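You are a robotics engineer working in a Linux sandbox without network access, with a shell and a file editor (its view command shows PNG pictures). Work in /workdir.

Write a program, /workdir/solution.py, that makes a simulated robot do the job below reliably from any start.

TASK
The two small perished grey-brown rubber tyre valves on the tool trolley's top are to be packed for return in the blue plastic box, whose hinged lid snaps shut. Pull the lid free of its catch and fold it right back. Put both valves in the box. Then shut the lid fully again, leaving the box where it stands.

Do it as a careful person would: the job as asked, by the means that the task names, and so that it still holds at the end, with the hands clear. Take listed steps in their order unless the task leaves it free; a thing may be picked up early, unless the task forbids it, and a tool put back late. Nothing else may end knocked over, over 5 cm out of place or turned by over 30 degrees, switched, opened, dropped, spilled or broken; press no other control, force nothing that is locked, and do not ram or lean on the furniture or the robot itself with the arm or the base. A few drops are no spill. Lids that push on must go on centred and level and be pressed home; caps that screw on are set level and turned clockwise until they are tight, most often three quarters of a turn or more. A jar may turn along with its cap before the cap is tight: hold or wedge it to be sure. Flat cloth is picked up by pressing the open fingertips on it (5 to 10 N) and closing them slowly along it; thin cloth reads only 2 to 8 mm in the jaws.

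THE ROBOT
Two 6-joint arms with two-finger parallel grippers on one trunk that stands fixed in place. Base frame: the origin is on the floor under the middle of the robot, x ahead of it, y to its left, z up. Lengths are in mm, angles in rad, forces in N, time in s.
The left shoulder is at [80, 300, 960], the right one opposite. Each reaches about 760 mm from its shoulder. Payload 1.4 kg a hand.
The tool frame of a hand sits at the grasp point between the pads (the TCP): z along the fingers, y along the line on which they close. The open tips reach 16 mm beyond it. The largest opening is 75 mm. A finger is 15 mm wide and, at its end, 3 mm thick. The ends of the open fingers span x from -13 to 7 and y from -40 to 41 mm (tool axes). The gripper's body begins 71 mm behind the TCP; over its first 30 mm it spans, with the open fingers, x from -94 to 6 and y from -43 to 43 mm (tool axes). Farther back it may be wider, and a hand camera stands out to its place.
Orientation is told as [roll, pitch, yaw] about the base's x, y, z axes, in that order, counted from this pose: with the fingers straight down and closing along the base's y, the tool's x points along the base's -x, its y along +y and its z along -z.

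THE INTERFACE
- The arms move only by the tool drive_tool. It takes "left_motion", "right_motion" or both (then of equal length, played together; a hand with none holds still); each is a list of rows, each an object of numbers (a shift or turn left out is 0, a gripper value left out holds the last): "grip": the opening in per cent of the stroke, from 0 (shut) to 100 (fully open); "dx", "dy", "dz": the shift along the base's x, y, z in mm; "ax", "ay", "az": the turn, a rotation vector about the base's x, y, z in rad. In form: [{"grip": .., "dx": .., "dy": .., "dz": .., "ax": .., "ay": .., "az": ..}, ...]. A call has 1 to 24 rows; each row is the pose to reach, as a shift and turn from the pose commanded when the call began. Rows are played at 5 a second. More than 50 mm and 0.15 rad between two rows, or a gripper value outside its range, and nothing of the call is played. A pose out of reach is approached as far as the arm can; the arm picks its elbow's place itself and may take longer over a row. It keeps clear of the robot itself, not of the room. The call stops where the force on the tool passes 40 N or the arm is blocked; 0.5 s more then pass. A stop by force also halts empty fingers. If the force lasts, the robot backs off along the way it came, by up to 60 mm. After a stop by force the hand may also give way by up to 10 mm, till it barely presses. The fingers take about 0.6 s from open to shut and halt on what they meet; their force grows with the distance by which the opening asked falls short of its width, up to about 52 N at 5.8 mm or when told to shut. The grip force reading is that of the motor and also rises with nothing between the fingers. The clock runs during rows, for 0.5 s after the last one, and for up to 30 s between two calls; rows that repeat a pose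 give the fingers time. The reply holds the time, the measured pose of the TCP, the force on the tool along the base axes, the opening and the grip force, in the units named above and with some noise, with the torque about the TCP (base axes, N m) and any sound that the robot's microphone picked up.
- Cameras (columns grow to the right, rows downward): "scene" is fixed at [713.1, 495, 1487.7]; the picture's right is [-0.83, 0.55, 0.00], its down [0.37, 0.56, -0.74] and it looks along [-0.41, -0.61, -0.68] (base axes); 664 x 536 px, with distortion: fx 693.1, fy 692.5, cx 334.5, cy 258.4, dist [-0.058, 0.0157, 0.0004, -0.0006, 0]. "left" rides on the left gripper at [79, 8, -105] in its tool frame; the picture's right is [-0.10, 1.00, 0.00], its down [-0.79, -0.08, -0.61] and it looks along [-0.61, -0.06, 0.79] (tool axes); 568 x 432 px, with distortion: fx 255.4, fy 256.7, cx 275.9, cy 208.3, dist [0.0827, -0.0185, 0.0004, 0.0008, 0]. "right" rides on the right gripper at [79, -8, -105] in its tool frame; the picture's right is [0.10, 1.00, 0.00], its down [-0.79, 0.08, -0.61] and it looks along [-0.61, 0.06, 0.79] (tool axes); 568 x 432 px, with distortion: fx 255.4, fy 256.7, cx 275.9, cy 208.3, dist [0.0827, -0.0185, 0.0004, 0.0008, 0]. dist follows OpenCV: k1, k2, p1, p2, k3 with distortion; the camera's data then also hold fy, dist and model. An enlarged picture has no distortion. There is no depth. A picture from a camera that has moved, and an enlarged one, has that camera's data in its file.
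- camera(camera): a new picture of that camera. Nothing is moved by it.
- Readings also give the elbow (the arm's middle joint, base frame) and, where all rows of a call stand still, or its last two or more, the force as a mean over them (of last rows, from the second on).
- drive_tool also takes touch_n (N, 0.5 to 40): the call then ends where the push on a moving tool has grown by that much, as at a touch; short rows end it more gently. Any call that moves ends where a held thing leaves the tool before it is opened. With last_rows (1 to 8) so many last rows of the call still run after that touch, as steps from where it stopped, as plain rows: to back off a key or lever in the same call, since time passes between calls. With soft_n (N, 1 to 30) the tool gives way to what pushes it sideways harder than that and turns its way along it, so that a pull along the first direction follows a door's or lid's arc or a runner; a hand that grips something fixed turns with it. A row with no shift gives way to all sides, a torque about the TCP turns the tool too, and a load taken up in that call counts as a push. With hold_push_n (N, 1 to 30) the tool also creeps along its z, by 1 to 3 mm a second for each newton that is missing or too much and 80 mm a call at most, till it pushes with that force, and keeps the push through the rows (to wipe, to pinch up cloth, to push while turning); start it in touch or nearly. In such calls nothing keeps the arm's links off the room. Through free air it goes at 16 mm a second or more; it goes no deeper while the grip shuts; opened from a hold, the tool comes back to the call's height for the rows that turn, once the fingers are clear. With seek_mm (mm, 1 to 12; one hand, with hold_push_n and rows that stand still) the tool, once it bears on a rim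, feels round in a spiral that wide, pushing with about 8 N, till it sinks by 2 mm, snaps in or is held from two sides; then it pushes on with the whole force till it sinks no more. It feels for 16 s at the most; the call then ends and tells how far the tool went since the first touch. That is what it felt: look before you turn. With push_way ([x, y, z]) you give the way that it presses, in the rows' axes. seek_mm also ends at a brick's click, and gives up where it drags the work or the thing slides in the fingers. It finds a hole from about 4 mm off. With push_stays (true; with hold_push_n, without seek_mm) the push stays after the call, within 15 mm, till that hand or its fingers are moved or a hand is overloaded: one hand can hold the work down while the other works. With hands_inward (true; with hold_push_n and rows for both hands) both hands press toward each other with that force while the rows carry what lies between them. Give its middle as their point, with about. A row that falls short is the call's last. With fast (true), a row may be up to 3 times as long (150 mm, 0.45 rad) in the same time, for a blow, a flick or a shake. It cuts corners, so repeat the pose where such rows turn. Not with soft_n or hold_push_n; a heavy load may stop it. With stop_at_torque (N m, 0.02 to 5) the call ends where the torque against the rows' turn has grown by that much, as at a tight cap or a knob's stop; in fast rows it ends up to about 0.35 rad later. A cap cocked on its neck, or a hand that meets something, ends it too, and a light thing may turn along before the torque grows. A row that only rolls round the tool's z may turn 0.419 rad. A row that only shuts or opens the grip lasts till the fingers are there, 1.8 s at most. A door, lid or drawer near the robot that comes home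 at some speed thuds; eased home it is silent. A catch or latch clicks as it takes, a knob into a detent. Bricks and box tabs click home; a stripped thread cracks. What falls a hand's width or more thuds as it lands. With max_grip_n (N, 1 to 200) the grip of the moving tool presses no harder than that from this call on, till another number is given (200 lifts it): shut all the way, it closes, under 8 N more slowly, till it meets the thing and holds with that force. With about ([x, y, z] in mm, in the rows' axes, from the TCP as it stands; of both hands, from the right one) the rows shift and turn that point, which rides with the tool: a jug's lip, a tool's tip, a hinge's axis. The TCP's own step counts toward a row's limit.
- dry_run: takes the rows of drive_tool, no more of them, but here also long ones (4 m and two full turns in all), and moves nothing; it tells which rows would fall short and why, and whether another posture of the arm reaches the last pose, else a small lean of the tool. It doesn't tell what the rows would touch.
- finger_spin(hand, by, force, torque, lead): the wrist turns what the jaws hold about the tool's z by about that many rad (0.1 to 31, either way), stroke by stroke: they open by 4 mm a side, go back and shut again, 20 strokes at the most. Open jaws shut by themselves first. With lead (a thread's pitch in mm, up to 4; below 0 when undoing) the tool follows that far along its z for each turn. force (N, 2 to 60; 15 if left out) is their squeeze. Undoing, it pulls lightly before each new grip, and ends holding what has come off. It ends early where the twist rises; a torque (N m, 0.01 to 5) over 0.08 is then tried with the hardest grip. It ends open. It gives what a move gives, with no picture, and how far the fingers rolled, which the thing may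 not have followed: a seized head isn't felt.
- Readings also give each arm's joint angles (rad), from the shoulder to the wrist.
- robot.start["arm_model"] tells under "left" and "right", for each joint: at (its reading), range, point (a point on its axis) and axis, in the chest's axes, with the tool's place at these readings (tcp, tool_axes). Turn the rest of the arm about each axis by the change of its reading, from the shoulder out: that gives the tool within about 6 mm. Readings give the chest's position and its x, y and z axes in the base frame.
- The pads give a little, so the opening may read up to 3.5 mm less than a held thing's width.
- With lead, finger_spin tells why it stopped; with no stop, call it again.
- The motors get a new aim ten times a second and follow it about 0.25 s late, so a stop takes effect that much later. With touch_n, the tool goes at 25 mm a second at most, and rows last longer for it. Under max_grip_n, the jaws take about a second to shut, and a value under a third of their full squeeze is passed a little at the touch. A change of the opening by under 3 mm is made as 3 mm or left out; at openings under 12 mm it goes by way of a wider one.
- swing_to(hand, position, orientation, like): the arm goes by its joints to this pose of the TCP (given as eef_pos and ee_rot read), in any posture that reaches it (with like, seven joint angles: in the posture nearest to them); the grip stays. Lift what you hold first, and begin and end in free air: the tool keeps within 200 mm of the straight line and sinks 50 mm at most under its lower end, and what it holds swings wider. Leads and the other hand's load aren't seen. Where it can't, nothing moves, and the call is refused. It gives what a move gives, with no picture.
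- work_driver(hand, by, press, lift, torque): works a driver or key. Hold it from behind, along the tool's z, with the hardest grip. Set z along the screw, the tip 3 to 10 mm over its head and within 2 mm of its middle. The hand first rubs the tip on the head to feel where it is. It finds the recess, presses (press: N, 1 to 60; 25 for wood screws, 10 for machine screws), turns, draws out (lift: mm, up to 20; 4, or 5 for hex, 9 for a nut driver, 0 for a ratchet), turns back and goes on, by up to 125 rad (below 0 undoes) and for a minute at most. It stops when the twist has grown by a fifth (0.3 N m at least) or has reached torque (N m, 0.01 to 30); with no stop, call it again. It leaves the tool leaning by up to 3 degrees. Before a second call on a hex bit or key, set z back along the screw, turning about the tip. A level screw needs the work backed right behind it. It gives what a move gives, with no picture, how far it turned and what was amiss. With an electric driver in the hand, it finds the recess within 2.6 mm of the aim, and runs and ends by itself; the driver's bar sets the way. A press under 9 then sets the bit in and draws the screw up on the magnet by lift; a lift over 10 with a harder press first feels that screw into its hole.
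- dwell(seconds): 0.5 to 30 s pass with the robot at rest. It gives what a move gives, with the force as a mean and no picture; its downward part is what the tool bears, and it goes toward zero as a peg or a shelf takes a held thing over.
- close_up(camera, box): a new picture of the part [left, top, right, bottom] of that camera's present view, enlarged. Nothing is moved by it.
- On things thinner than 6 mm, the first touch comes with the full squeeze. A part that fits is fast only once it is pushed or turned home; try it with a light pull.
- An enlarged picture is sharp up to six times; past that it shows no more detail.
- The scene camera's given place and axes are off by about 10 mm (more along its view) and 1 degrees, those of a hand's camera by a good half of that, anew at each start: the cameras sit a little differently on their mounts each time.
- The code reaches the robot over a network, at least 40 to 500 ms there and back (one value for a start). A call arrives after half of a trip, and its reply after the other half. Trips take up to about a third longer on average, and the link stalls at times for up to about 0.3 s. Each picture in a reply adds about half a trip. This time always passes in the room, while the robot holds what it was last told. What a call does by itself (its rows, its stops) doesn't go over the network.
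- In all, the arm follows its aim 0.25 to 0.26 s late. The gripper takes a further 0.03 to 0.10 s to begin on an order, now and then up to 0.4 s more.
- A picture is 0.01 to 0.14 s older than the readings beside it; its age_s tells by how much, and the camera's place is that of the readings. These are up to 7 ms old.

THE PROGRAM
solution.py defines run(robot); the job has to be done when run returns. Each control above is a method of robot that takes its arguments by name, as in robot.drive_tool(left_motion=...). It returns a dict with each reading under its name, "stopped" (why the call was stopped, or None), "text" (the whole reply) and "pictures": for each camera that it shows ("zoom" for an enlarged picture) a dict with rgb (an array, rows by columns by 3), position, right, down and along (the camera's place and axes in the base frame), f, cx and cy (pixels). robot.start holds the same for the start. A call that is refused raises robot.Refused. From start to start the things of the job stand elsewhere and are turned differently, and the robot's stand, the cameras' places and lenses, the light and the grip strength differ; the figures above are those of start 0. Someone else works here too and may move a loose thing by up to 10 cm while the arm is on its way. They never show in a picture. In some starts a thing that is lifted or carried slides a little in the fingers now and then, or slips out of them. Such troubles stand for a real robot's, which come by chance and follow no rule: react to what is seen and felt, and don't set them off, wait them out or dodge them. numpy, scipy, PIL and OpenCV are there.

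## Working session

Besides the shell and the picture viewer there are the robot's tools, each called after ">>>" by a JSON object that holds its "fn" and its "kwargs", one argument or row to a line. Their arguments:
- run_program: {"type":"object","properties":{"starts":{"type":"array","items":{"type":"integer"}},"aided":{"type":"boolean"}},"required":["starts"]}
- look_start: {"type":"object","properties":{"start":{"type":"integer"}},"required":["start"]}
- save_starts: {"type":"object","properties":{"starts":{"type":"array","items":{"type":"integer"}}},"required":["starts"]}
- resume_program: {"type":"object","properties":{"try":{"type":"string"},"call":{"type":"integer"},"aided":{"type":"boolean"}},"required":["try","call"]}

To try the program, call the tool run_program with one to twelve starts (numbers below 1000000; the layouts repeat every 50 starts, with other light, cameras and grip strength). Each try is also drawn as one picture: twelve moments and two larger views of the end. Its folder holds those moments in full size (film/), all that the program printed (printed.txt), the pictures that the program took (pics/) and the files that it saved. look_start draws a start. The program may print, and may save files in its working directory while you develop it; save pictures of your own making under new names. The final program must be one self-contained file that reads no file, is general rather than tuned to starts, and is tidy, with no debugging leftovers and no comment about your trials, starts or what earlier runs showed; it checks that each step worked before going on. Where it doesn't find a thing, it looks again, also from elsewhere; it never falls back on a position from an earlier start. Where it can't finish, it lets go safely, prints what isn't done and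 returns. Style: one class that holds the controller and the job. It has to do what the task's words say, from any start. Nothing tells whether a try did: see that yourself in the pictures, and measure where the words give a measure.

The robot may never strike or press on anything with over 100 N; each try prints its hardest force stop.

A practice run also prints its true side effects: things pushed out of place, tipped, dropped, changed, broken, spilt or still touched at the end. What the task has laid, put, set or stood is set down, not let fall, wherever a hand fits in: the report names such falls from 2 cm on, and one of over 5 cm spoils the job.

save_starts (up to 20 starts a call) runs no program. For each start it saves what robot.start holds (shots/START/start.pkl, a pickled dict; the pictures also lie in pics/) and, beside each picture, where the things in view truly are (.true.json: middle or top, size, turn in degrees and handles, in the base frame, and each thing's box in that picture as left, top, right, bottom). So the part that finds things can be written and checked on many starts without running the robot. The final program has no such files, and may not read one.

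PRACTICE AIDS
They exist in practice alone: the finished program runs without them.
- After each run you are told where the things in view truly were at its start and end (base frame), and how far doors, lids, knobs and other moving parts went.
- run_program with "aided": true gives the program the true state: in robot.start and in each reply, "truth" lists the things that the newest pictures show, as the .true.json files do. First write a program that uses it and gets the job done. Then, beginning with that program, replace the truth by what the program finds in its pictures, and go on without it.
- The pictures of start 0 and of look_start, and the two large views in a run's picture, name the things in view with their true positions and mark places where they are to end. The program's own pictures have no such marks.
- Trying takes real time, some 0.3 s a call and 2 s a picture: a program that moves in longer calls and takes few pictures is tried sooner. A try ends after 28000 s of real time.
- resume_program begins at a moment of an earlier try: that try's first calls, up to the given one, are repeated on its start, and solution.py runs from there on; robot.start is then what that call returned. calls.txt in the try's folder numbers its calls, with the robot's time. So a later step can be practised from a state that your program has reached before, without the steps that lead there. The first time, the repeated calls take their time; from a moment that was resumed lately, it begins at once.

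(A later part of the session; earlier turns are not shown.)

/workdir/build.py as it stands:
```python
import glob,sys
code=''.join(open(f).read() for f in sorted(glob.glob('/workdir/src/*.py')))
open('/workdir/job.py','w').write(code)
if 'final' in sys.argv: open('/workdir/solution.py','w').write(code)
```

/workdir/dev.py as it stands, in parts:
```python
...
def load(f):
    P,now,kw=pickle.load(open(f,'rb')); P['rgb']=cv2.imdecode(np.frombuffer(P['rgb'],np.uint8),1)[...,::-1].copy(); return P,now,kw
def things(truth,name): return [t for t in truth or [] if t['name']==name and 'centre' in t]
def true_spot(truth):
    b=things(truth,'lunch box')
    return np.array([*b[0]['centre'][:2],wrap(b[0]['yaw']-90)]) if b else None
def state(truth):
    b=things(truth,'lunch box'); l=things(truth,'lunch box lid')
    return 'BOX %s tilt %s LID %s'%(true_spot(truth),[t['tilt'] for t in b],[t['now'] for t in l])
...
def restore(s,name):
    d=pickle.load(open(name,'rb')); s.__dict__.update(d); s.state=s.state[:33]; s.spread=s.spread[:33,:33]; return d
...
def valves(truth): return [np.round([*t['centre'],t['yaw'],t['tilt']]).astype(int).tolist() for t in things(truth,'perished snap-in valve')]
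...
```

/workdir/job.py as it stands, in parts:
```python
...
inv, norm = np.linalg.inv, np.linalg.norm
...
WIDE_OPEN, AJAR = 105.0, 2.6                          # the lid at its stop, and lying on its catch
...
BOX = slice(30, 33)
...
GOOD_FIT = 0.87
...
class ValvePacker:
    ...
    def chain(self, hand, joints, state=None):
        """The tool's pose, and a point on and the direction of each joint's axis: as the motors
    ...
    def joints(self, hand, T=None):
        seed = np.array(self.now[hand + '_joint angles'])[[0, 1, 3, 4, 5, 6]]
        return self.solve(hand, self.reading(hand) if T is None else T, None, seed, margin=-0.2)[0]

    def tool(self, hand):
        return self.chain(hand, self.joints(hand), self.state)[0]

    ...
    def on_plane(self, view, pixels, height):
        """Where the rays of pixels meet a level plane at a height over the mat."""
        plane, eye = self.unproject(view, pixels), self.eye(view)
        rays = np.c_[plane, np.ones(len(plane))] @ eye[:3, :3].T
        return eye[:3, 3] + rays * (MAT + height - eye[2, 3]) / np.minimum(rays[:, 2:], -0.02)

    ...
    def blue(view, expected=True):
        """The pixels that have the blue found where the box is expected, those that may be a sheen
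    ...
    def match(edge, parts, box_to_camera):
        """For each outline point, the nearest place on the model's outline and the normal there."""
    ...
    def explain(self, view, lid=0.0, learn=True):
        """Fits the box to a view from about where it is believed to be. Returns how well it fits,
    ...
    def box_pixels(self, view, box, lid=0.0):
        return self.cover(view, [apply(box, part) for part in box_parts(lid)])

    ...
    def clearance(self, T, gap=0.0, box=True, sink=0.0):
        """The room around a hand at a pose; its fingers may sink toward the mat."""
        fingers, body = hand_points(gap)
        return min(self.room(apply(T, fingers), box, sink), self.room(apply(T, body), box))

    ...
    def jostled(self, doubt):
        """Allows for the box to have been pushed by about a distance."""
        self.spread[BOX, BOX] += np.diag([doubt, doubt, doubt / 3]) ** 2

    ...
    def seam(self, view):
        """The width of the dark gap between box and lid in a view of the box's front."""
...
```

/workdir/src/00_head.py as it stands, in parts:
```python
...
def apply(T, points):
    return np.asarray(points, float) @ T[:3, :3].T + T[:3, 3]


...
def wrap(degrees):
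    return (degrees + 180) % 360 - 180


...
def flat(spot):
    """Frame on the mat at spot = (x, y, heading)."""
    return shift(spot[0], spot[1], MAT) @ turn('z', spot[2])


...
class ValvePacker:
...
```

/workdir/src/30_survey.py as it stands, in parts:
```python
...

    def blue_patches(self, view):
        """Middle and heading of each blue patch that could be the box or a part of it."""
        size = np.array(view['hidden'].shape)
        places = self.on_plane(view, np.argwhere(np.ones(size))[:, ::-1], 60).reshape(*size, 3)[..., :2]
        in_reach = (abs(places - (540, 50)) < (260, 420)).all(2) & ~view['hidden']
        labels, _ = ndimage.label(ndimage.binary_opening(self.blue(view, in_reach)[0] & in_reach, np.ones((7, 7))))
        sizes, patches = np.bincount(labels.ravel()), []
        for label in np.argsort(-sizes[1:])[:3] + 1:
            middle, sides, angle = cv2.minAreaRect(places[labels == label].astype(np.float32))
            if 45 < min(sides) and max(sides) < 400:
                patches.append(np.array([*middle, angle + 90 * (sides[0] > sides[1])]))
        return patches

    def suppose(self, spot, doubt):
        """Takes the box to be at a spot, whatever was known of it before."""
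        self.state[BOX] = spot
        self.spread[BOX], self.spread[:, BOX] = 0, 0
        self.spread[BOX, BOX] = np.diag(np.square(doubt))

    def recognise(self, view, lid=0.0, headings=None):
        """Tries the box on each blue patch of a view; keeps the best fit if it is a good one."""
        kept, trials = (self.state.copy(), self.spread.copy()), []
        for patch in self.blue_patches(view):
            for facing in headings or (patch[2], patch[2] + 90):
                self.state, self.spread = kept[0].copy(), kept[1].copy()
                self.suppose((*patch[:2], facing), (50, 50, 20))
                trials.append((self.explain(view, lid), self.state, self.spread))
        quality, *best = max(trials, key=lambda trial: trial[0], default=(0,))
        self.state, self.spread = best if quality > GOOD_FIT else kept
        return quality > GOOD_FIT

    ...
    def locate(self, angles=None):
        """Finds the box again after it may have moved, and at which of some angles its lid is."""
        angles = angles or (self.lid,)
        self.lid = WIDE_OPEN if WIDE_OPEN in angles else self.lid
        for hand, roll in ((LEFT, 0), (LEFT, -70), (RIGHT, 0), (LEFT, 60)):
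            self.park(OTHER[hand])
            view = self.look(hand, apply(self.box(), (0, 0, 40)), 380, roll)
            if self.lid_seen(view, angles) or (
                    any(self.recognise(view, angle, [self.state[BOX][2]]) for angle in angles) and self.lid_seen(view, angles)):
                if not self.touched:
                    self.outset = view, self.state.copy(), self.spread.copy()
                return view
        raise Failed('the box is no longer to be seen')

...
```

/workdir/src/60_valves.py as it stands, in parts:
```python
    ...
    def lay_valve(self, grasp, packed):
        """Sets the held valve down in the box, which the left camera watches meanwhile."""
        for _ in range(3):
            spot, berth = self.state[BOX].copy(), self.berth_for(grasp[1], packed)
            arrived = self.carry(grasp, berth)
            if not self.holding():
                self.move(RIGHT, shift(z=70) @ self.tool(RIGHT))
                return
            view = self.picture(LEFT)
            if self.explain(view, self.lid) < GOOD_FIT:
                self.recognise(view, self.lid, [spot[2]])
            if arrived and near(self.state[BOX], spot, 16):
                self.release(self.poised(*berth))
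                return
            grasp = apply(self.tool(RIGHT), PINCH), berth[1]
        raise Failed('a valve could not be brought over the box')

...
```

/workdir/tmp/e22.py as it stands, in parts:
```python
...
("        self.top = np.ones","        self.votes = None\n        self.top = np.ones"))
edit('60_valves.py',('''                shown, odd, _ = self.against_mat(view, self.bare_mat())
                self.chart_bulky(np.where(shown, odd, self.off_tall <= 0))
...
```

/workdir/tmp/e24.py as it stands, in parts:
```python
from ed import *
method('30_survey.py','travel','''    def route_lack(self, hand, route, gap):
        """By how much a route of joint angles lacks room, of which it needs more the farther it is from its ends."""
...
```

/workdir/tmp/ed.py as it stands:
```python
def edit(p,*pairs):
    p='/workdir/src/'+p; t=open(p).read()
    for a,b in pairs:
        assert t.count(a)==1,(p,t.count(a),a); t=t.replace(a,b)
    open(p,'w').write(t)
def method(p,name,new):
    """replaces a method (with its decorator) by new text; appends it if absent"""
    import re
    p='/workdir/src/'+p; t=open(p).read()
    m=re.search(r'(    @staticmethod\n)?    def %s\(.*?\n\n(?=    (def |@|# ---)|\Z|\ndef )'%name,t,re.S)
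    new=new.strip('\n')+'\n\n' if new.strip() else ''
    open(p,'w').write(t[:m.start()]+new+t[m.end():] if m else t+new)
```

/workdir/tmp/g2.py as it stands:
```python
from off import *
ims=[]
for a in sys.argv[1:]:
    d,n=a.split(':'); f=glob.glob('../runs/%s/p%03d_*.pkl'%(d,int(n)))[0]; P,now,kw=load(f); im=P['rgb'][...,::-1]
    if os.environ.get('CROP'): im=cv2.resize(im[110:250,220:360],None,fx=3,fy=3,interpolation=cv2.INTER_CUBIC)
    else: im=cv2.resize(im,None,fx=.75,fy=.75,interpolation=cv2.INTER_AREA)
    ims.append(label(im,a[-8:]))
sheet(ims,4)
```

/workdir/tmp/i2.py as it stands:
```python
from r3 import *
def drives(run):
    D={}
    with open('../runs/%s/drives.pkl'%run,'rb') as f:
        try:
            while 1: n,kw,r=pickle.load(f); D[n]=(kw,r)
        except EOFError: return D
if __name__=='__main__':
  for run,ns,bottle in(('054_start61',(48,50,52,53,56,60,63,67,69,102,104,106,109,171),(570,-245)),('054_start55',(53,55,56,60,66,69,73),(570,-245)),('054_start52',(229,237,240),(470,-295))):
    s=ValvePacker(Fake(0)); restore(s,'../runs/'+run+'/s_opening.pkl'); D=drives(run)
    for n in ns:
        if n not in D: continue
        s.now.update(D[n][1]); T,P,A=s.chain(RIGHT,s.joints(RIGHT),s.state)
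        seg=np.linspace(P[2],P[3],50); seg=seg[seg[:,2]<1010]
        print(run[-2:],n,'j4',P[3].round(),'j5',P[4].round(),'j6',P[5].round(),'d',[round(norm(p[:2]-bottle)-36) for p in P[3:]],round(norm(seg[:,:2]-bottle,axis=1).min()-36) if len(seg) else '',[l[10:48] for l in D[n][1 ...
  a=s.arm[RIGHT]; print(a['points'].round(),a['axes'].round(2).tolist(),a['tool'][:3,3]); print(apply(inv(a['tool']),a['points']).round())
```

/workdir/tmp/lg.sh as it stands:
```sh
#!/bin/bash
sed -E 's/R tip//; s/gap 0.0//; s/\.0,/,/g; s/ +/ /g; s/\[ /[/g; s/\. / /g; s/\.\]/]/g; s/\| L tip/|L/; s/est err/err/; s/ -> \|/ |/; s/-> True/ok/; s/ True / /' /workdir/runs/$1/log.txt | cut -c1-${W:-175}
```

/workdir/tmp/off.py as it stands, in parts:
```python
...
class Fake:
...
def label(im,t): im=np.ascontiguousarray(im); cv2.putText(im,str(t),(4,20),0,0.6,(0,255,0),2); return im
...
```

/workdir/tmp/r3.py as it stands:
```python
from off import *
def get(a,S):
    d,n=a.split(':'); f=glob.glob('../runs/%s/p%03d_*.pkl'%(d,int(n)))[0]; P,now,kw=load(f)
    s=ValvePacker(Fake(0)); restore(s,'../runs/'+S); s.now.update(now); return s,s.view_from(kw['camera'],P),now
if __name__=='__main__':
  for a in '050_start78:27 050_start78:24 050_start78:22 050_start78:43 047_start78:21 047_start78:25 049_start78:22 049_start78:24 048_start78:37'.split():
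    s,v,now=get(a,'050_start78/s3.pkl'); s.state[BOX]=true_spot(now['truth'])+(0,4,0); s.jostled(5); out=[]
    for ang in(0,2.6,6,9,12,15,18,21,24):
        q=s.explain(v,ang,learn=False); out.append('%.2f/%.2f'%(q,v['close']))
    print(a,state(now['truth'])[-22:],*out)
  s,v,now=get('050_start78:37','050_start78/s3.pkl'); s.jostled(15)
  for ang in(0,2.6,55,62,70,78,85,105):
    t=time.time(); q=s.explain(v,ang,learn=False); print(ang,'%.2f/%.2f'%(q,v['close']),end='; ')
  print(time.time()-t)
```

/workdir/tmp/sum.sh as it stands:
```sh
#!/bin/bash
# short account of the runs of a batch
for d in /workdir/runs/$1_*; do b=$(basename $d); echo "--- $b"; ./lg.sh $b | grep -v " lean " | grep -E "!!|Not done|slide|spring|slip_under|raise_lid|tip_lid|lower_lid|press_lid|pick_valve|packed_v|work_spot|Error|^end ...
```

```bash
cd /workdir/tmp; sed -i 's/grep -v " lean "/grep -v " lean " | grep -v "^ g " | grep -v "^ slide"/' sum.sh; ./sum.sh 064 | cut -c1-100 | grep -v -E "work_spot|lower_lid|press_lid"
```

```text
--- 064_start53
[58] slide[(180, 0)]  BOX [500 183 -104] LID [-0.0]
 !! call 79 ['stopped in row 3 (left hand): the force on the tool passed its limit at 50 N (the read
[80] spring_catch[29.0] -> False  BOX [493 165 -105] LID [21.5]
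[95] spring_catch[27.5] -> False  BOX [501 161 -102] LID [22.1]
[112] spring_catch[26.0] -> False  BOX [495 131 -104] LID [40.1]
[115] raise_lid[]  BOX [500 133 -102] LID [31.1]
[131] slide[(180, 0)]  BOX [508 132 -109] LID [2.6]
[149] slip_under[] ok  BOX [508 133 -109] LID [4.4]
[152] raise_lid[]  BOX [508 133 -109] LID [105.0]
[167] pick_valve [[532, -112, 779], [6, -12, -60]] gap 15.5
[176] packed_valves [[472, 172, 783]] gap 27.3
[189] pick_valve [[528, -165, 779], [6, -36, 96]] gap 14.9
[198] packed_valves [[472, 172, 783], [545, 174, 783]] gap 26.7
[251] slide[(180, 0)]  BOX [459 206 -40] LID [-0.0]
end 255 BOX [459 206 -40] LID [-0.0]
--- 064_start62
[55] slide[(180, 1)]  BOX [533 156 -86] LID [-0.0]
[70] slide[(180, 0)]  BOX [532 149 -108] LID [-0.0]
[93] spring_catch[29.0] ok  BOX [540 162 -106] LID [2.6]
[102] slip_under[] ok  BOX [540 162 -106] LID [3.9]
[105] raise_lid[]  BOX [540 161 -107] LID [105.0]
[118] pick_valve [[572, -155, 779], [18, -30, -54]] gap 13.7
[128] packed_valves [[516, 160, 783]] gap 26.6
[138] pick_valve [[568, -203, 779], [15, -36, -84]] gap 13.3
[149] packed_valves [[515, 159, 783], [587, 142, 783]] gap 27.4
[194] slide[(180, 0)]  BOX [544 159 -44] LID [-0.0]
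[207] slide[(90, 0)]  BOX [567 187 -33] LID [-0.0]
end 211 BOX [567 187 -33] LID [-0.0]
--- 064_start63
[54] slide[(270, 0)]  BOX [500 117 170] LID [-0.0]
[69] slide[(270, 0)]  BOX [506 112 -151] LID [-0.0]
[89] slide[(180, 0)]  BOX [495 110 -108] LID [-0.0]
 !! call 109 ['stopped in row 2 (right hand): the force on the tool passed its limit at 42 N (the re
[110] spring_catch[29.0] -> False  BOX [498 114 -108] LID [2.6]
[120] slip_under[] ok  BOX [497 114 -108] LID [3.5]
[123] raise_lid[]  BOX [496 109 -109] LID [105.0]
[138] pick_valve [[488, -157, 779], [6, -12, -60]] gap 14.9
[147] packed_valves [[478, 122, 783]] gap 26.7
[160] pick_valve [[480, -208, 779], [-2, -36, 90]] gap 13.5
[172] packed_valves [[483, 150, 783], [552, 99, 783]] gap 26.4
[212] slide[(270, 0)]  BOX [503 106 -165] LID [-0.0]
[239] slide[(270, 0)]  BOX [431 58 152] LID [-0.0]
[250] slide[(270, 0)]  BOX [412 57 153] LID [-0.0]
end 254 BOX [412 57 153] LID [-0.0]
--- 064_start69
[48] slide[(270, 0)]  BOX [499 75 175] LID [-0.0]
[71] slide[(270, 0)]  BOX [500 79 -117] LID [-0.0]
[95] spring_catch[29.0] ok  BOX [499 65 -112] LID [13.3]
[110] spring_catch[32.0] -> False  BOX [498 49 -115] LID [21.8]
[128] spring_catch[30.5] ok  BOX [493 39 -118] LID [31.6]
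[131] raise_lid[]  BOX [496 42 -118] LID [31.6]
Not done: opening the lid and packing the valves (the box could not be turned within reach of the ha
Not done: shutting the lid (the box could not be turned within reach of the hands).
Not done: leaving the box where it stood (it is 265 mm and 45 degrees off).
end 148 BOX None tilt [] LID [2.6]
--- 064_start76
[53] slide[(270, 0)]  BOX [456 193 -150] LID [-0.0]
[65] slide[(180, 0)]  BOX [456 193 -133] LID [-0.0]
[80] slide[(180, 0)]  BOX [461 194 -105] LID [-0.0]
[100] spring_catch[29.0] ok  BOX [465 206 -104] LID [2.6]
[110] slip_under[] ok  BOX [465 204 -104] LID [4.1]
[113] raise_lid[]  BOX [464 204 -104] LID [105.0]
[129] pick_valve [[480, -63, 779], [3, -6, 108]] gap 14.3
[138] packed_valves [[454, 217, 783]] gap 27.2
[149] pick_valve [[470, -112, 779], [-8, -36, 78]] gap 13.4
[159] packed_valves [[454, 217, 783], [531, 179, 783]] gap 27.4
[194] slide[(270, 1)]  BOX [462 189 -133] LID [-0.0]
[213] slide[(270, 0)]  BOX [461 187 174] LID [-0.0]
[228] slide[(270, 0)]  BOX [449 199 157] LID [-0.0]
end 232 BOX [449 199 157] LID [-0.0]
--- 064_start79
[56] slide[(90, 0)]  BOX [533 127 -60] LID [-0.0]
[76] slide[(180, 0)]  BOX [535 124 -115] LID [-0.0]
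[100] spring_catch[29.0] ok  BOX [539 123 -115] LID [2.7]
[108] slip_under[] ok  BOX [539 123 -115] LID [4.3]
[111] raise_lid[]  BOX [538 121 -115] LID [105.0]
[126] pick_valve [[575, -100, 779], [18, -24, -54]] gap 15.2
[136] packed_valves [[548, 115, 783]] gap 27.2
[149] pick_valve [[566, -155, 779], [12, -36, 108]] gap 13.6
Not done: packing both valves (the box is no longer to be seen).
[208] slide[(180, 0)]  BOX [533 121 -121] LID [-0.0]
[233] slide[(180, 0)]  BOX [535 125 -40] LID [-0.0]
[252] slide[(90, 0)]  BOX [628 206 -41] LID [-0.0]
end 256 BOX [628 206 -41] LID [-0.0]
```

```bash
cd /workdir/tmp; W=190 ./lg.sh 064_start69 | sed -n '/stand_peg/,$p' | sed -E 's/BOX \[[^]]*\] tilt/t/; s/sd \[[^]]*\]//; s/\.[0-9]\b//g' | head -62
```

```text
[77 t113] stand_peg[] | err [1 -2 0]  | t [0] LID [-0]
[79 t114] face_seam[] -> False | err [2 -0 -0]  | t [0] LID [-0]
85 lean [0, 44, 74, 3] [59 2 43 ] th 74 F [3 0 2 ] |L [-69 -12 1] F [-4 -1 26] t [1] LID [-0]
86 lean [-2, 52, 78, 6] [55 1 53] th 78 F [4 0 1] |L [-69 -12 1] F [-5 -1 25] t [5] LID [-0]
87 lean [-3, 66, 84, 7] [52 1 61] th 83 F [8 -1 2] |L [-68 -12 0] F [-5 -3 27] t [9] LID [-0]
88 lean [0, 83, 90, 6] [50 1 74] th 88 F [3 -1 2] |L [-68 -12 0] F [-6 -1 28 ] t [13] LID [0]
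89 lean [0, 82, 90, 8] [50 3 72] th 88 F [7 -0 2] |L [-68 -11 0] F [-7 -2 26] t [13] LID [0]
90 lean [0, 82, 90, 19] [48 3 73] th 88 F [16 -1 1] |L [-66 -12 -1] F [-10 -5 27] t [13] LID [0]
91 lean [0, 82, 90, 29] [45 5 76 ] th 89 F [24 0 3] |L [-63 -12 -0] F [-17 -5 26] t [14] LID [0]
92 lean [0, 80, 90, 32] [40 8 85] th 91 F [29 0 10] |L [-63 -11 -0] F [-20 -4 28 ] t [19] LID [0]
93 lean [0, 74, 90, 32] [20 10 115] th 96 gap 25 F [19 1 10] |L [-62 -10 -1] F [-20 -5 27] t [7] LID [31]
94 lean [12, 39, 70, 0] [24 -0 54] th 73 gap 23 F [-0 -1 -0] |L [-68 -10 -2] F [-3 -1 28] t [0] LID [19]
[95 t138] spring_catch[29] ok | err [15 35 -5]  | t [0] LID [13]
[97 t139] face_seam[] -> False | err [12 31 -5]  | t [0] LID [13]
103 lean [0, 44, 74, 3] [57 2 43 ] th 74 F [-2 1 -1] |L [-43 -10 -1] F [-6 0 28] t [0] LID [7]
104 lean [-2, 52, 78, 6] [52 1 51] th 78 F [1 -0 2] |L [-42 -10 -1] F [-6 -0 28] t [0] LID [10]
105 lean [-3, 66, 84, 7] [45 2 61] th 83 F [2 -1 2 ] |L [-42 -10 -1] F [-8 0 29 ] t [0] LID [13]
106 lean [0, 83, 90, 6] [42 2 72] th 88 F [4 -1 3] |L [-43 -9 -0] F [-5 -2 25] t [0] LID [16]
107 lean [0, 83, 90, 8] [37 0 75] th 89 F [1 0 -0] |L [-42 -10 -2] F [-6 -3 29] t [0] LID [18]
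108 lean [0, 82, 90, 22] [19 -8 61] th 86 F [3 -1 3] |L [-38 -10 -1] F [-15 -0 28] t [0] LID [17]
109 lean [0, 87, 90, 36] [-2 -1 81] th 88 F [17 -1 3 ] |L [-32 -10 0] F [-18 -1 25] t [7] LID [20]
[110 t160] spring_catch[32] -> False | err [27 73 -2]  | t [0] LID [21]
[112 t161] face_seam[] -> False | err [26 73 -0]  | t [0] LID [12]
118 lean [0, 44, 74, 3] [55 5 64] th 77 F [6 0 7] |L [9 -9 0] F [3 -2 23] t [7] LID [20]
119 lean [-2, 52, 78, 6] [51 5 69 ] th 81 F [14 -2 7] |L [11 -9 0] F [0 -0 23] t [7] LID [20]
120 lean [-3, 66, 84, 7] [51 8 71] th 86 F [13 -0 8] |L [11 -9 -0] F [-1 2 23] t [5] LID [20]
121 lean [0, 83, 90, 6] [54 8 72 ] th 89 F [8 1 4] |L [12 -11 -1] F [-1 2 27 ] t [3] LID [20]
122 lean [0, 84, 90, 7] [54 5 73] th 88 F [2 3 -3] |L [11 -9 0] F [-1 0 23] t [3] LID [20]
123 lean [0, 83, 90, 19] [49 9 78] th 89 F [14 1 1] |L [13 -9 0] F [-6 -0 22] t [5] LID [20]
124 lean [0, 80, 90, 32] [39 11 76] th 88 F [21 2 11] |L [10 -15 -0] F [-14 1 23] t [5] LID [20]
125 lean [0, 79, 90, 36] [27 10 76 ] th 89 F [23 2 11] |L [-0 -17 -0] F [-16 -1 25] t [5] LID [20]
126 lean [0, 73, 90, 36] [17 13 79] th 90 gap 22 F [29 -0 16] |L [-13 -12 -0] F [-18 -1 25] t [0] LID [30]
127 lean [12, 39, 70, 0] [22 3 53] th 72 gap 23 F [-0 0 -0] |L [-14 3 -0] F [-2 -2 27] t [0] LID [31]
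[128 t186] spring_catch[30] ok | err [44 105 0]  | t [0] LID [31]
[130 t187] face_seam[] -> False | err [41 102 0]  | t [0] LID [31]
[131 t191] raise_lid[] | err [41 102 0]  | t [0] LID [31]
[135 t202] locate[(105, 0, 2, 60, 66, 72, 78, 85)] | err [1 -3 0]  | t [2] LID [2]
[135 t202] work_spot[] -> [500 70 -116] | err [1 -3 0]  | t [2] LID [2]
Not done: opening the lid and packing the valves (the box could not be turned within reach of the hands).
== opening the lid and packing the valves False 135 
[135 t202] work_spot[] -> [500 70 -116] | err [1 -3 0]  | t [2] LID [2]
Not done: shutting the lid (the box could not be turned within reach of the hands).
== shutting the lid False 135 
[138 t210] home[] -> [430 72 163] | err [1 -3 0]  | t [2] LID [2]
[141 t212] home[] -> [430 71 163] | err [1 -2 0]  | t [2] LID [2]
[144 t215] home[] -> [429 70 163 ] | err [1 -2 0]  | t [2] LID [2]
[147 t218] home[] -> [430 71 163] | err [1 -2 0]  | t [2] LID [2]
Not done: leaving the box where it stood (it is 265 mm and 45 degrees off).
== leaving the box where it stood False 147 
end 148 BOX None tilt [] LID [2]
```

View /workdir/runs/064_start69/film.png

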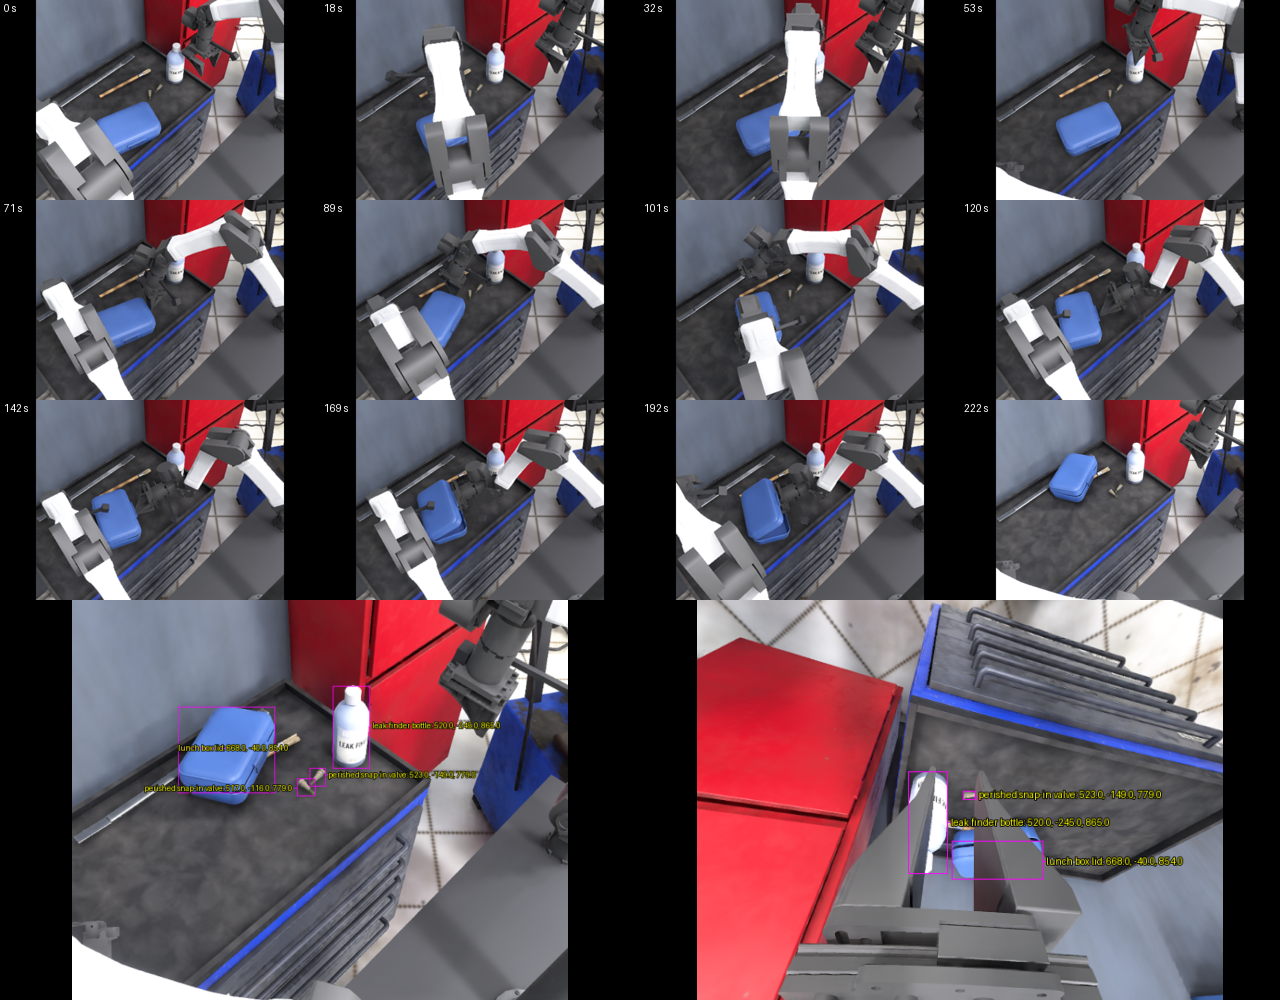

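```bash
cd /workdir/tmp; cat > j2.py <<'E'
import glob,re,subprocess,os,sys
for d in sorted(glob.glob('../runs/0[56]*')):
    b=os.path.basename(d)
    if b[:3]<sys.argv[1] or not os.path.exists(d+'/log.txt'): continue
    out=[]
    for l in open(d+'/log.txt'):
        if ' lean ' in l:
            n=[float(x) for x in re.findall(r'-?\d+\.?\d*',l.replace('False','').replace('True',''))]
            # call, back,z,tilt,force, x,y,z, th,gap,F3,L3,F3,box3,tilt,lid
            if len(n)<24: continue
            if n[3]==90 and n[4]>12: out.append('%d@%d:%d/%d%s'%(n[4],n[2],n[5],n[7],'!' if 'False' in l else ''))
            elif n[3]==90: out=['%d'%n[7]]
            elif n[3]==70: out.append('end %d (peg %d %d)'%(n[5],n[13],n[14]))
        if 'spring_catch' in l and out: print(b[1:3],b[9:],*out,l.split('LID')[1].strip()); out=[]
E
python j2.py 054
```

```text
54 52 72 22@83:55/69 33@85:54/63 35@90:53/64 35@84:52/64 end 66 (peg -66 -19) [2.6]
54 55 76 18@80:47/72 28@80:43/76 32@79:40/74 32@73:21/106 end 45 (peg -74 -5) [2.6]
54 59 69 18@84:53/70 33@85:50/69 35@87:49/70 35@81:31/112 end 48 (peg -76 -7) [2.6]
54 61 74 20@82:44/76 32@80:40/77 33@78:39/77 33@72:46/84! [2.6]
58 52 71 22@85:49/67 34@87:48/65 35@91:48/65 35@85:46/73 end 61 (peg -71 -19) [2.6]
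58 55 69 18@84:49/69 30@86:46/66 33@89:45/66 33@83:41/74 end 53 (peg -79 -13) [2.6]
58 61 73 18@81:48/73 30@81:42/78 33@78:46/80! [0.0]
58 61 69 18@85:45/70 32@86:43/68 36@89:39/75 36@83:45/72! [2.6]
59 60 69 19@86:52/68 31@88:48/69 34@90:45/75 34@84:43/81 end 57 (peg -65 -29) [2.6]
59 61 74 18@82:50/70 27@84:47/74 31@83:45/73 31@77:23/114 end 52 (peg -75 -2) [2.6]
59 66 74 19@80:45/73 29@80:44/73 30@80:43/74 30@74:24/107 end 40 (peg -76 -2) [2.6]
59 74 67 20@89:47/69 33@91:46/65 34@95:45/66 34@89:31/119 end 42 (peg -85 -13) [2.6]
59 79 72 19@84:49/72 30@84:43/81 34@80:47/78! [0.0]
59 79 71 18@86:44/71 27@87:38/83 30@82:27/102 30@76:22/113 end 47 (peg -70 -26) [-0.0]
59 79 71 18@83:47/77 29@81:43/70 30@82:41/78 30@76:47/78! [2.6]
64 53 75 20@82:50/74 27@81:49/73 29@81:48/74 29@75:17/82! [21.5]
64 53 70 18@85:16/70 28@86:1/76 [22.1]
64 53 70 18@86:51/72 28@86:35/75 31@85:20/75 31@79:5/77 [40.1]
64 62 74 19@81:45/69 27@83:44/69 31@84:43/69 31@78:41/79 end 54 (peg -77 -5) [2.6]
64 63 73 20@83:46/72 33@83:42/73 33@83:41/73 33@77:47/85! [2.6]
64 69 72 19@82:48/73 29@82:45/76 32@80:40/85 32@74:20/115 end 24 (peg -68 -10) [13.3]
64 69 75 22@82:19/61 36@87:-2/81 [21.8]
64 69 73 19@83:49/78 32@80:39/76 36@79:27/76 36@73:17/79 end 22 (peg -14 3) [31.6]
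64 76 71 20@85:48/69 31@87:46/69 34@88:46/69 34@82:44/72 end 60 (peg -76 0) [2.6]
64 79 74 18@82:54/75 29@80:52/76 31@79:50/80 31@73:31/108 end 49 (peg -67 -6) [2.7]
```

```bash
cd /workdir/tmp; cat > j3.py <<'E'
from r3 import *
import re
for d in sorted(glob.glob('../runs/059*')+glob.glob('../runs/064*')):
    b=os.path.basename(d); out=[]
    for l in open(d+'/log.txt'):
        m=re.match(r'\[(\d+) t\d+\] face_seam',l)
        if m:
            n=int(m[1]); s,v,now=get('%s:%d'%(b,n),'%s/st_%d.pkl'%(b,n)); s.jostled(3)
            out.append('%.2f/%.1f(%s)'%(s.explain(v,s.lid,learn=False),s.seam(v),l.split('LID [')[1].strip()[:-1]))
    print(b[1:3],b[9:],*out)
E
python j3.py; W=150 ./lg.sh 064_start79 | sed -n '/^\[149\]/,/^\[208/p' | grep -v "^ g" | cut -c1-150 | head; python g2.py 064_start79:{160,163,166,169}
```

```text
59 60 0.98/1.8(-0.0) 0.93/7.5(2.6) 0.99/1.8(-0.0)
59 61 0.99/1.8(-0.0) 0.99/7.8(2.6) 0.97/1.8(-0.0)
59 66 0.99/1.5(-0.0) 0.98/7.5(2.6) 0.99/1.5(-0.0)
59 74 0.99/1.8(-0.0) 0.98/7.8(2.6) 0.99/1.8(-0.0)
59 77
59 79 0.99/1.6(-0.0) 0.99/1.5(0.0) 0.95/1.5(-0.0) 0.96/7.5(2.6) 0.97/1.5(-0.0)
64 53 0.99/1.5(-0.0) 0.47/0.0(14.5) 0.65/0.0(13.2) 0.71/0.0(31.2) 0.99/7.5(2.6) 0.99/1.5(-0.0)
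64 62 0.99/1.8(-0.0) 0.97/7.5(2.6) 0.99/1.8(-0.0)
64 63 0.98/1.5(-0.0) 0.98/7.2(2.5) 0.99/1.5(-0.0)
64 69 0.99/1.8(-0.0) 0.76/0.0(13.0) 0.65/0.0(12.6) 0.76/0.0(31.6)
64 76 0.98/1.8(-0.0) 0.99/8.0(2.6) 0.99/1.8(-0.0)
64 79 0.99/1.8(-0.0) 0.99/7.8(2.6) 0.71/2.0(-0.0)
[149] pick_valve [[566, -155, 779], [12, -36, 108]] gap 13.6 V [[551, 106, 783, -38, 0], [563, -153, 802, -155, 2]]
[149] berth_for [[-25, -55, 20], [39, 0, -72]] gap 13.6 V [[551, 106, 783, -38, 0], [563, -153, 802, -155, 2]]
[152] carry gap 13.6 V [[556, 159, 783, -54, 0], [500, 163, 835, 73, 69]]
[157] release gap 26.4 V [[543, 148, 783, -53, 0], [523, 174, 781, 142, 89]]
Not done: packing both valves (the box is no longer to be seen).
== packing both valves False 169 [[565, -240], [565, -240], [560, -235]]
[174 t285] lower_lid[] | err [31.5 27.9 10.6] sd [11.2 11 2.7] | BOX [502 100 -126] tilt [6] LID [13.5]
[177 t291] locate[(105, 0, 2.6, 60, 66, 72, 78, 85.0)] | err [20.5 21.7 0.7] sd [10.2 10 0.5] | BOX [502 99 -126] tilt [6] LID [2.6]
 !! call 180 ['heard: click']
[181 t298] press_lid[] ok | err [16.5 21.7 0.7] sd [10.9 10.8 1.4] | BOX [506 99 -126] tilt [6] LID [-0.0]
```

View /workdir/tmp/m.png

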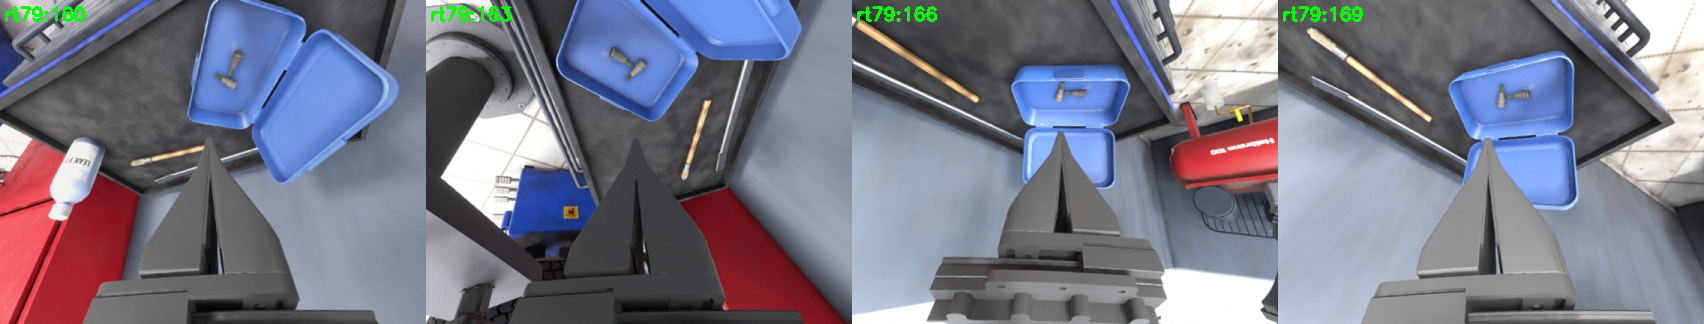

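```bash
cd /workdir/tmp; cat > j4.py <<'E'
from i2 import *
run='064_start79'
for f in sorted(glob.glob('../runs/%s/p1[3-9]*.pkl'%run)):
    n=int(os.path.basename(f)[1:4])
    if 146<n<190:
        P,now,kw=load(f); b=things(now['truth'],'lunch box'); print(n,kw['camera'][0],state(now['truth']),b and b[0]['centre'][2],valves(now['truth']))
s=ValvePacker(Fake(0)); restore(s,'../runs/'+run+'/st_136.pkl'); D=drives(run); print(s.state[BOX])
for n in range(149,158):
    if n in D:
        kw,r=D[n]; s.now.update(r); T=s.tool(RIGHT); B=inv(s.box()); print(n,len(kw['right_motion']),'tip',apply(B@T,TIP).round(),'cam',apply(B@T,(80,0,-110)).round(),'motors',apply(B,s.chain(RIGHT,s.joints(RIGHT),s.state)[1][3:5]).round().tolist(),'clear %.0f'%s.clearance(T,16),r['right_wrist_force'])
E
python j4.py; python - <<'E'
import cv2,glob
fs=sorted(glob.glob('/workdir/runs/064_start79/film/*'));print([f[-11:] for f in fs])
E
sed -n '149,158p' ../runs/064_start79/calls.txt | tr '\n' ';'
```

```text
153 l BOX [ 548.  178. -131.] tilt [0] LID [105.0] 791.0 [[556, 159, 783, -54, 0], [500, 163, 835, 73, 69]]
160 l BOX [ 535.  167. -130.] tilt [0] LID [105.0] 791.0 [[543, 148, 783, -53, 0], [523, 174, 781, 142, 89]]
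163 l BOX [ 535.  167. -130.] tilt [0] LID [105.0] 791.0 [[543, 148, 783, -53, 0], [523, 174, 781, 142, 89]]
166 r BOX [ 535.  167. -130.] tilt [0] LID [105.0] 791.0 [[543, 148, 783, -53, 0], [523, 174, 781, 142, 89]]
169 l BOX [ 535.  167. -130.] tilt [0] LID [105.0] 791.0 [[543, 148, 783, -53, 0], [523, 174, 781, 142, 89]]
177 l BOX [ 502.   99. -126.] tilt [6] LID [2.6] 802.0 [[511, 81, 792, -49, 6], [529, 131, 786, -170, 139]]
183 l BOX [ 506.   99. -126.] tilt [6] LID [-0.0] 802.0 [[514, 80, 792, -50, 6], [533, 130, 786, -170, 139]]
184 r BOX [ 506.   99. -126.] tilt [6] LID [-0.0] 802.0 [[514, 80, 792, -50, 6], [533, 130, 786, -170, 139]]
186 r BOX [ 506.   99. -126.] tilt [6] LID [-0.0] 802.0 [[515, 81, 792, -50, 6], [533, 131, 786, -170, 139]]
[533.5 127.9 244.6]
149 5 tip [241. 145.  30.] cam [235. 131. 178.] motors [[160.0, 22.0, 220.0], [126.0, 44.0, 146.0]] clear 27 [-1.5, -1.0, -1.8]
150 24 tip [125.  65.  60.] cam [220.   9. 160.] motors [[133.0, -63.0, 273.0], [73.0, -36.0, 222.0]] clear 28 [2.1, 1.4, -1.3]
151 24 tip [  3. -30.  57.] cam [  82. -138.  122.] motors [[165.0, -58.0, 258.0], [93.0, -24.0, 231.0]] clear 21 [7.5, 6.0, -1.3]
152 5 tip [-28. -53.  59.] cam [  54. -157.  128.] motors [[153.0, -70.0, 244.0], [79.0, -37.0, 222.0]] clear 21 [-8.9, -7.3, -0.5]
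154 3 tip [-31. -52.  31.] cam [  42. -154.  112.] motors [[127.0, -62.0, 236.0], [55.0, -31.0, 205.0]] clear 20 [-8.3, -7.7, 2.2]
155 5 tip [-38. -49.  28.] cam [  36. -152.  107.] motors [[124.0, -61.0, 230.0], [52.0, -30.0, 200.0]] clear 16 [-8.6, -7.9, 3.6]
156 3 tip [-43. -49.  33.] cam [  34. -153.  108.] motors [[125.0, -63.0, 230.0], [52.0, -32.0, 202.0]] clear 12 [4.0, 3.3, 3.6]
157 10 tip [ -2. -59. 126.] cam [  68. -161.  209.] motors [[149.0, -68.0, 336.0], [79.0, -37.0, 302.0]] clear 74 [-3.2, -2.2, -2.4]
['m/00_0s.png', '/01_21s.png', '/02_48s.png', '/03_70s.png', '/04_91s.png', '05_119s.png', '06_144s.png', '07_184s.png', '08_224s.png', '09_265s.png', '10_329s.png', '11_383s.png']
149 223.6 s drive_tool;150 230.1 s drive_tool;151 235.5 s drive_tool;152 237.2 s drive_tool;153 237.3 s camera;154 238.7 s drive_tool;155 240.3 s drive_tool;156 241.5 s drive_tool;157 244.1 s drive_tool;158 247.5 s drive_tool;
```

```bash
cd /workdir/tmp; cat > e4.py <<'E'
from ed import *
method('30_survey.py','blue_patches','''    def patch(self, view, mask):
        """Middle, heading and sides of the rectangle around some pixels, laid at the height of the shut lid."""
        middle, sides, angle = cv2.minAreaRect(self.on_plane(view, np.argwhere(mask)[::5, ::-1], 60)[:, :2].astype(np.float32))
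        return np.array([*middle, angle + 90 * (sides[0] > sides[1]), *sorted(sides)])

    def blue_patches(self, view, lid=0.0):
        """The blue patches that could be the box or a part of it."""
        size, more = np.array(view['hidden'].shape), 200 * (lid > AJAR)
        places = self.on_plane(view, np.argwhere(np.ones(size))[:, ::-1], 60).reshape(*size, 3)[..., :2]
        in_reach = (abs(places - (540, 50)) < (260 + more, 420 + more)).all(2) & ~view['hidden']
        labels, _ = ndimage.label(ndimage.binary_opening(self.blue(view, in_reach)[0] & in_reach, np.ones((7, 7))))
        patches = [self.patch(view, labels == label) for label in np.argsort(-np.bincount(labels.ravel())[1:])[:3] + 1]
        return [patch for patch in patches if 45 < patch[3] and patch[4] < 400 + more]
''')
method('30_survey.py','recognise','''    def recognise(self, view, lid=0.0, facing=None):
        """Tries the box on each blue patch of a view, facing about a given way or else along the patch;
        keeps the best fit if it is a good one."""
        kept, trials = (self.state.copy(), self.spread.copy()), []
        for patch in self.blue_patches(view, lid):
            for guess in patch[2] + np.array([0, 90]) if facing is None else facing + np.array([0, -30, 30]):
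                self.state, self.spread = kept[0].copy(), kept[1].copy()
                spot = np.r_[patch[:2], guess]
                for _ in range(3):
                    drawn = self.box_pixels(view, flat(spot), lid) & ~view['hidden']
                    if drawn.any():
                        spot[:2] += np.clip(patch[:2] - self.patch(view, drawn)[:2], -70, 70)
                self.suppose(spot, (50, 50, 20))
                trials.append((self.explain(view, lid), self.state, self.spread))
        quality, *best = max(trials, key=lambda trial: trial[0], default=(0,))
        self.state, self.spread = best if quality > GOOD_FIT else kept
        return quality > GOOD_FIT
''')
edit('30_survey.py',("self.recognise(view, angle, [self.state[BOX][2]])","self.recognise(view, angle, self.state[BOX][2])"))
edit('60_valves.py',("self.recognise(view, self.lid, [spot[2]])","self.recognise(view, self.lid, spot[2])"))
E
python e4.py; cd ..; python build.py; cd tmp; cat > j5.py <<'E'
from r3 import *
import re
rng=np.random.default_rng(0)
for n in (153,160,163,166,169):
    s,v,now=get('064_start79:%d'%n,'064_start79/st_136.pkl'); t=time.time(); ok=s.recognise(v,105.,s.state[BOX][2]); e=s.state[BOX]-true_spot(now['truth']); e[2]=wrap(e[2]); print(n,ok,e,'%.1fs'%(time.time()-t))
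for d in sorted(glob.glob('../runs/059*')+glob.glob('../runs/064*')):
    b=os.path.basename(d); out=[]; last=None
    for l in open(d+'/log.txt'):
        m=re.match(r'\[(\d+)( t\d+)?\] (locate|carry)',l)
        if not m: continue
        n=int(m[1])
        if m[3]=='locate': last=n
        else: n+=1
        if not glob.glob(d+'/p%03d_*'%n): continue
        s,v,now=get('%s:%d'%(b,n),'%s/st_%d.pkl'%(b,last))
        if s.lid<100: continue
        q=s.explain(v,s.lid,learn=False); before=s.state[BOX].copy(); a=rng.uniform(0,7)
        s.state[BOX]+=(90*np.cos(a),90*np.sin(a),rng.uniform(-40,40)); ok=s.recognise(v,s.lid,s.state[BOX][2])
        out.append('%s%.2f%s'%(m[3][0],q,'+%.0f'%norm(s.state[BOX]-before) if ok else '-'))
    print(b[1:3],b[9:],*out)
E
python j5.py
```

```text
153 False [-14.5 -50.1  15.6] 0.3s
160 True [-4.1  6.3  0.1] 0.3s
163 True [-3.1  7.6  0.4] 0.7s
166 True [-4.9  2.7  0.3] 0.4s
169 True [-3.3  6.1  0.2] 0.4s
59 60 l0.97+0 c0.92- l0.97+1 c0.93- l0.97+1
59 61 l0.97+0 c0.82- l0.97+1 c0.81- l0.97+2
59 66 l0.97+0 c0.94+4 l0.96+1 c0.94+2 l0.97+1
59 74 l0.96+1 c0.89+3 l0.96+0 c0.92+5 l0.96+0
59 77
59 79 l0.96+1 c0.96- l0.96+0 c0.95+8 l0.96+0
64 53 l0.98+0 c0.92+3 l0.98+1 c0.92+2 l0.97+2
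64 62 l0.97+0 c0.87- l0.97+0 c0.87- l0.97+0
64 63 l0.96+0 c0.94- l0.95+1 c0.27+43 l0.93+1
64 69
64 76 l0.97+1 c0.90+2 l0.96+1 c0.91+3 l0.97+1
64 79 l0.98+0 c0.93- l0.98+0 c0.16-
```

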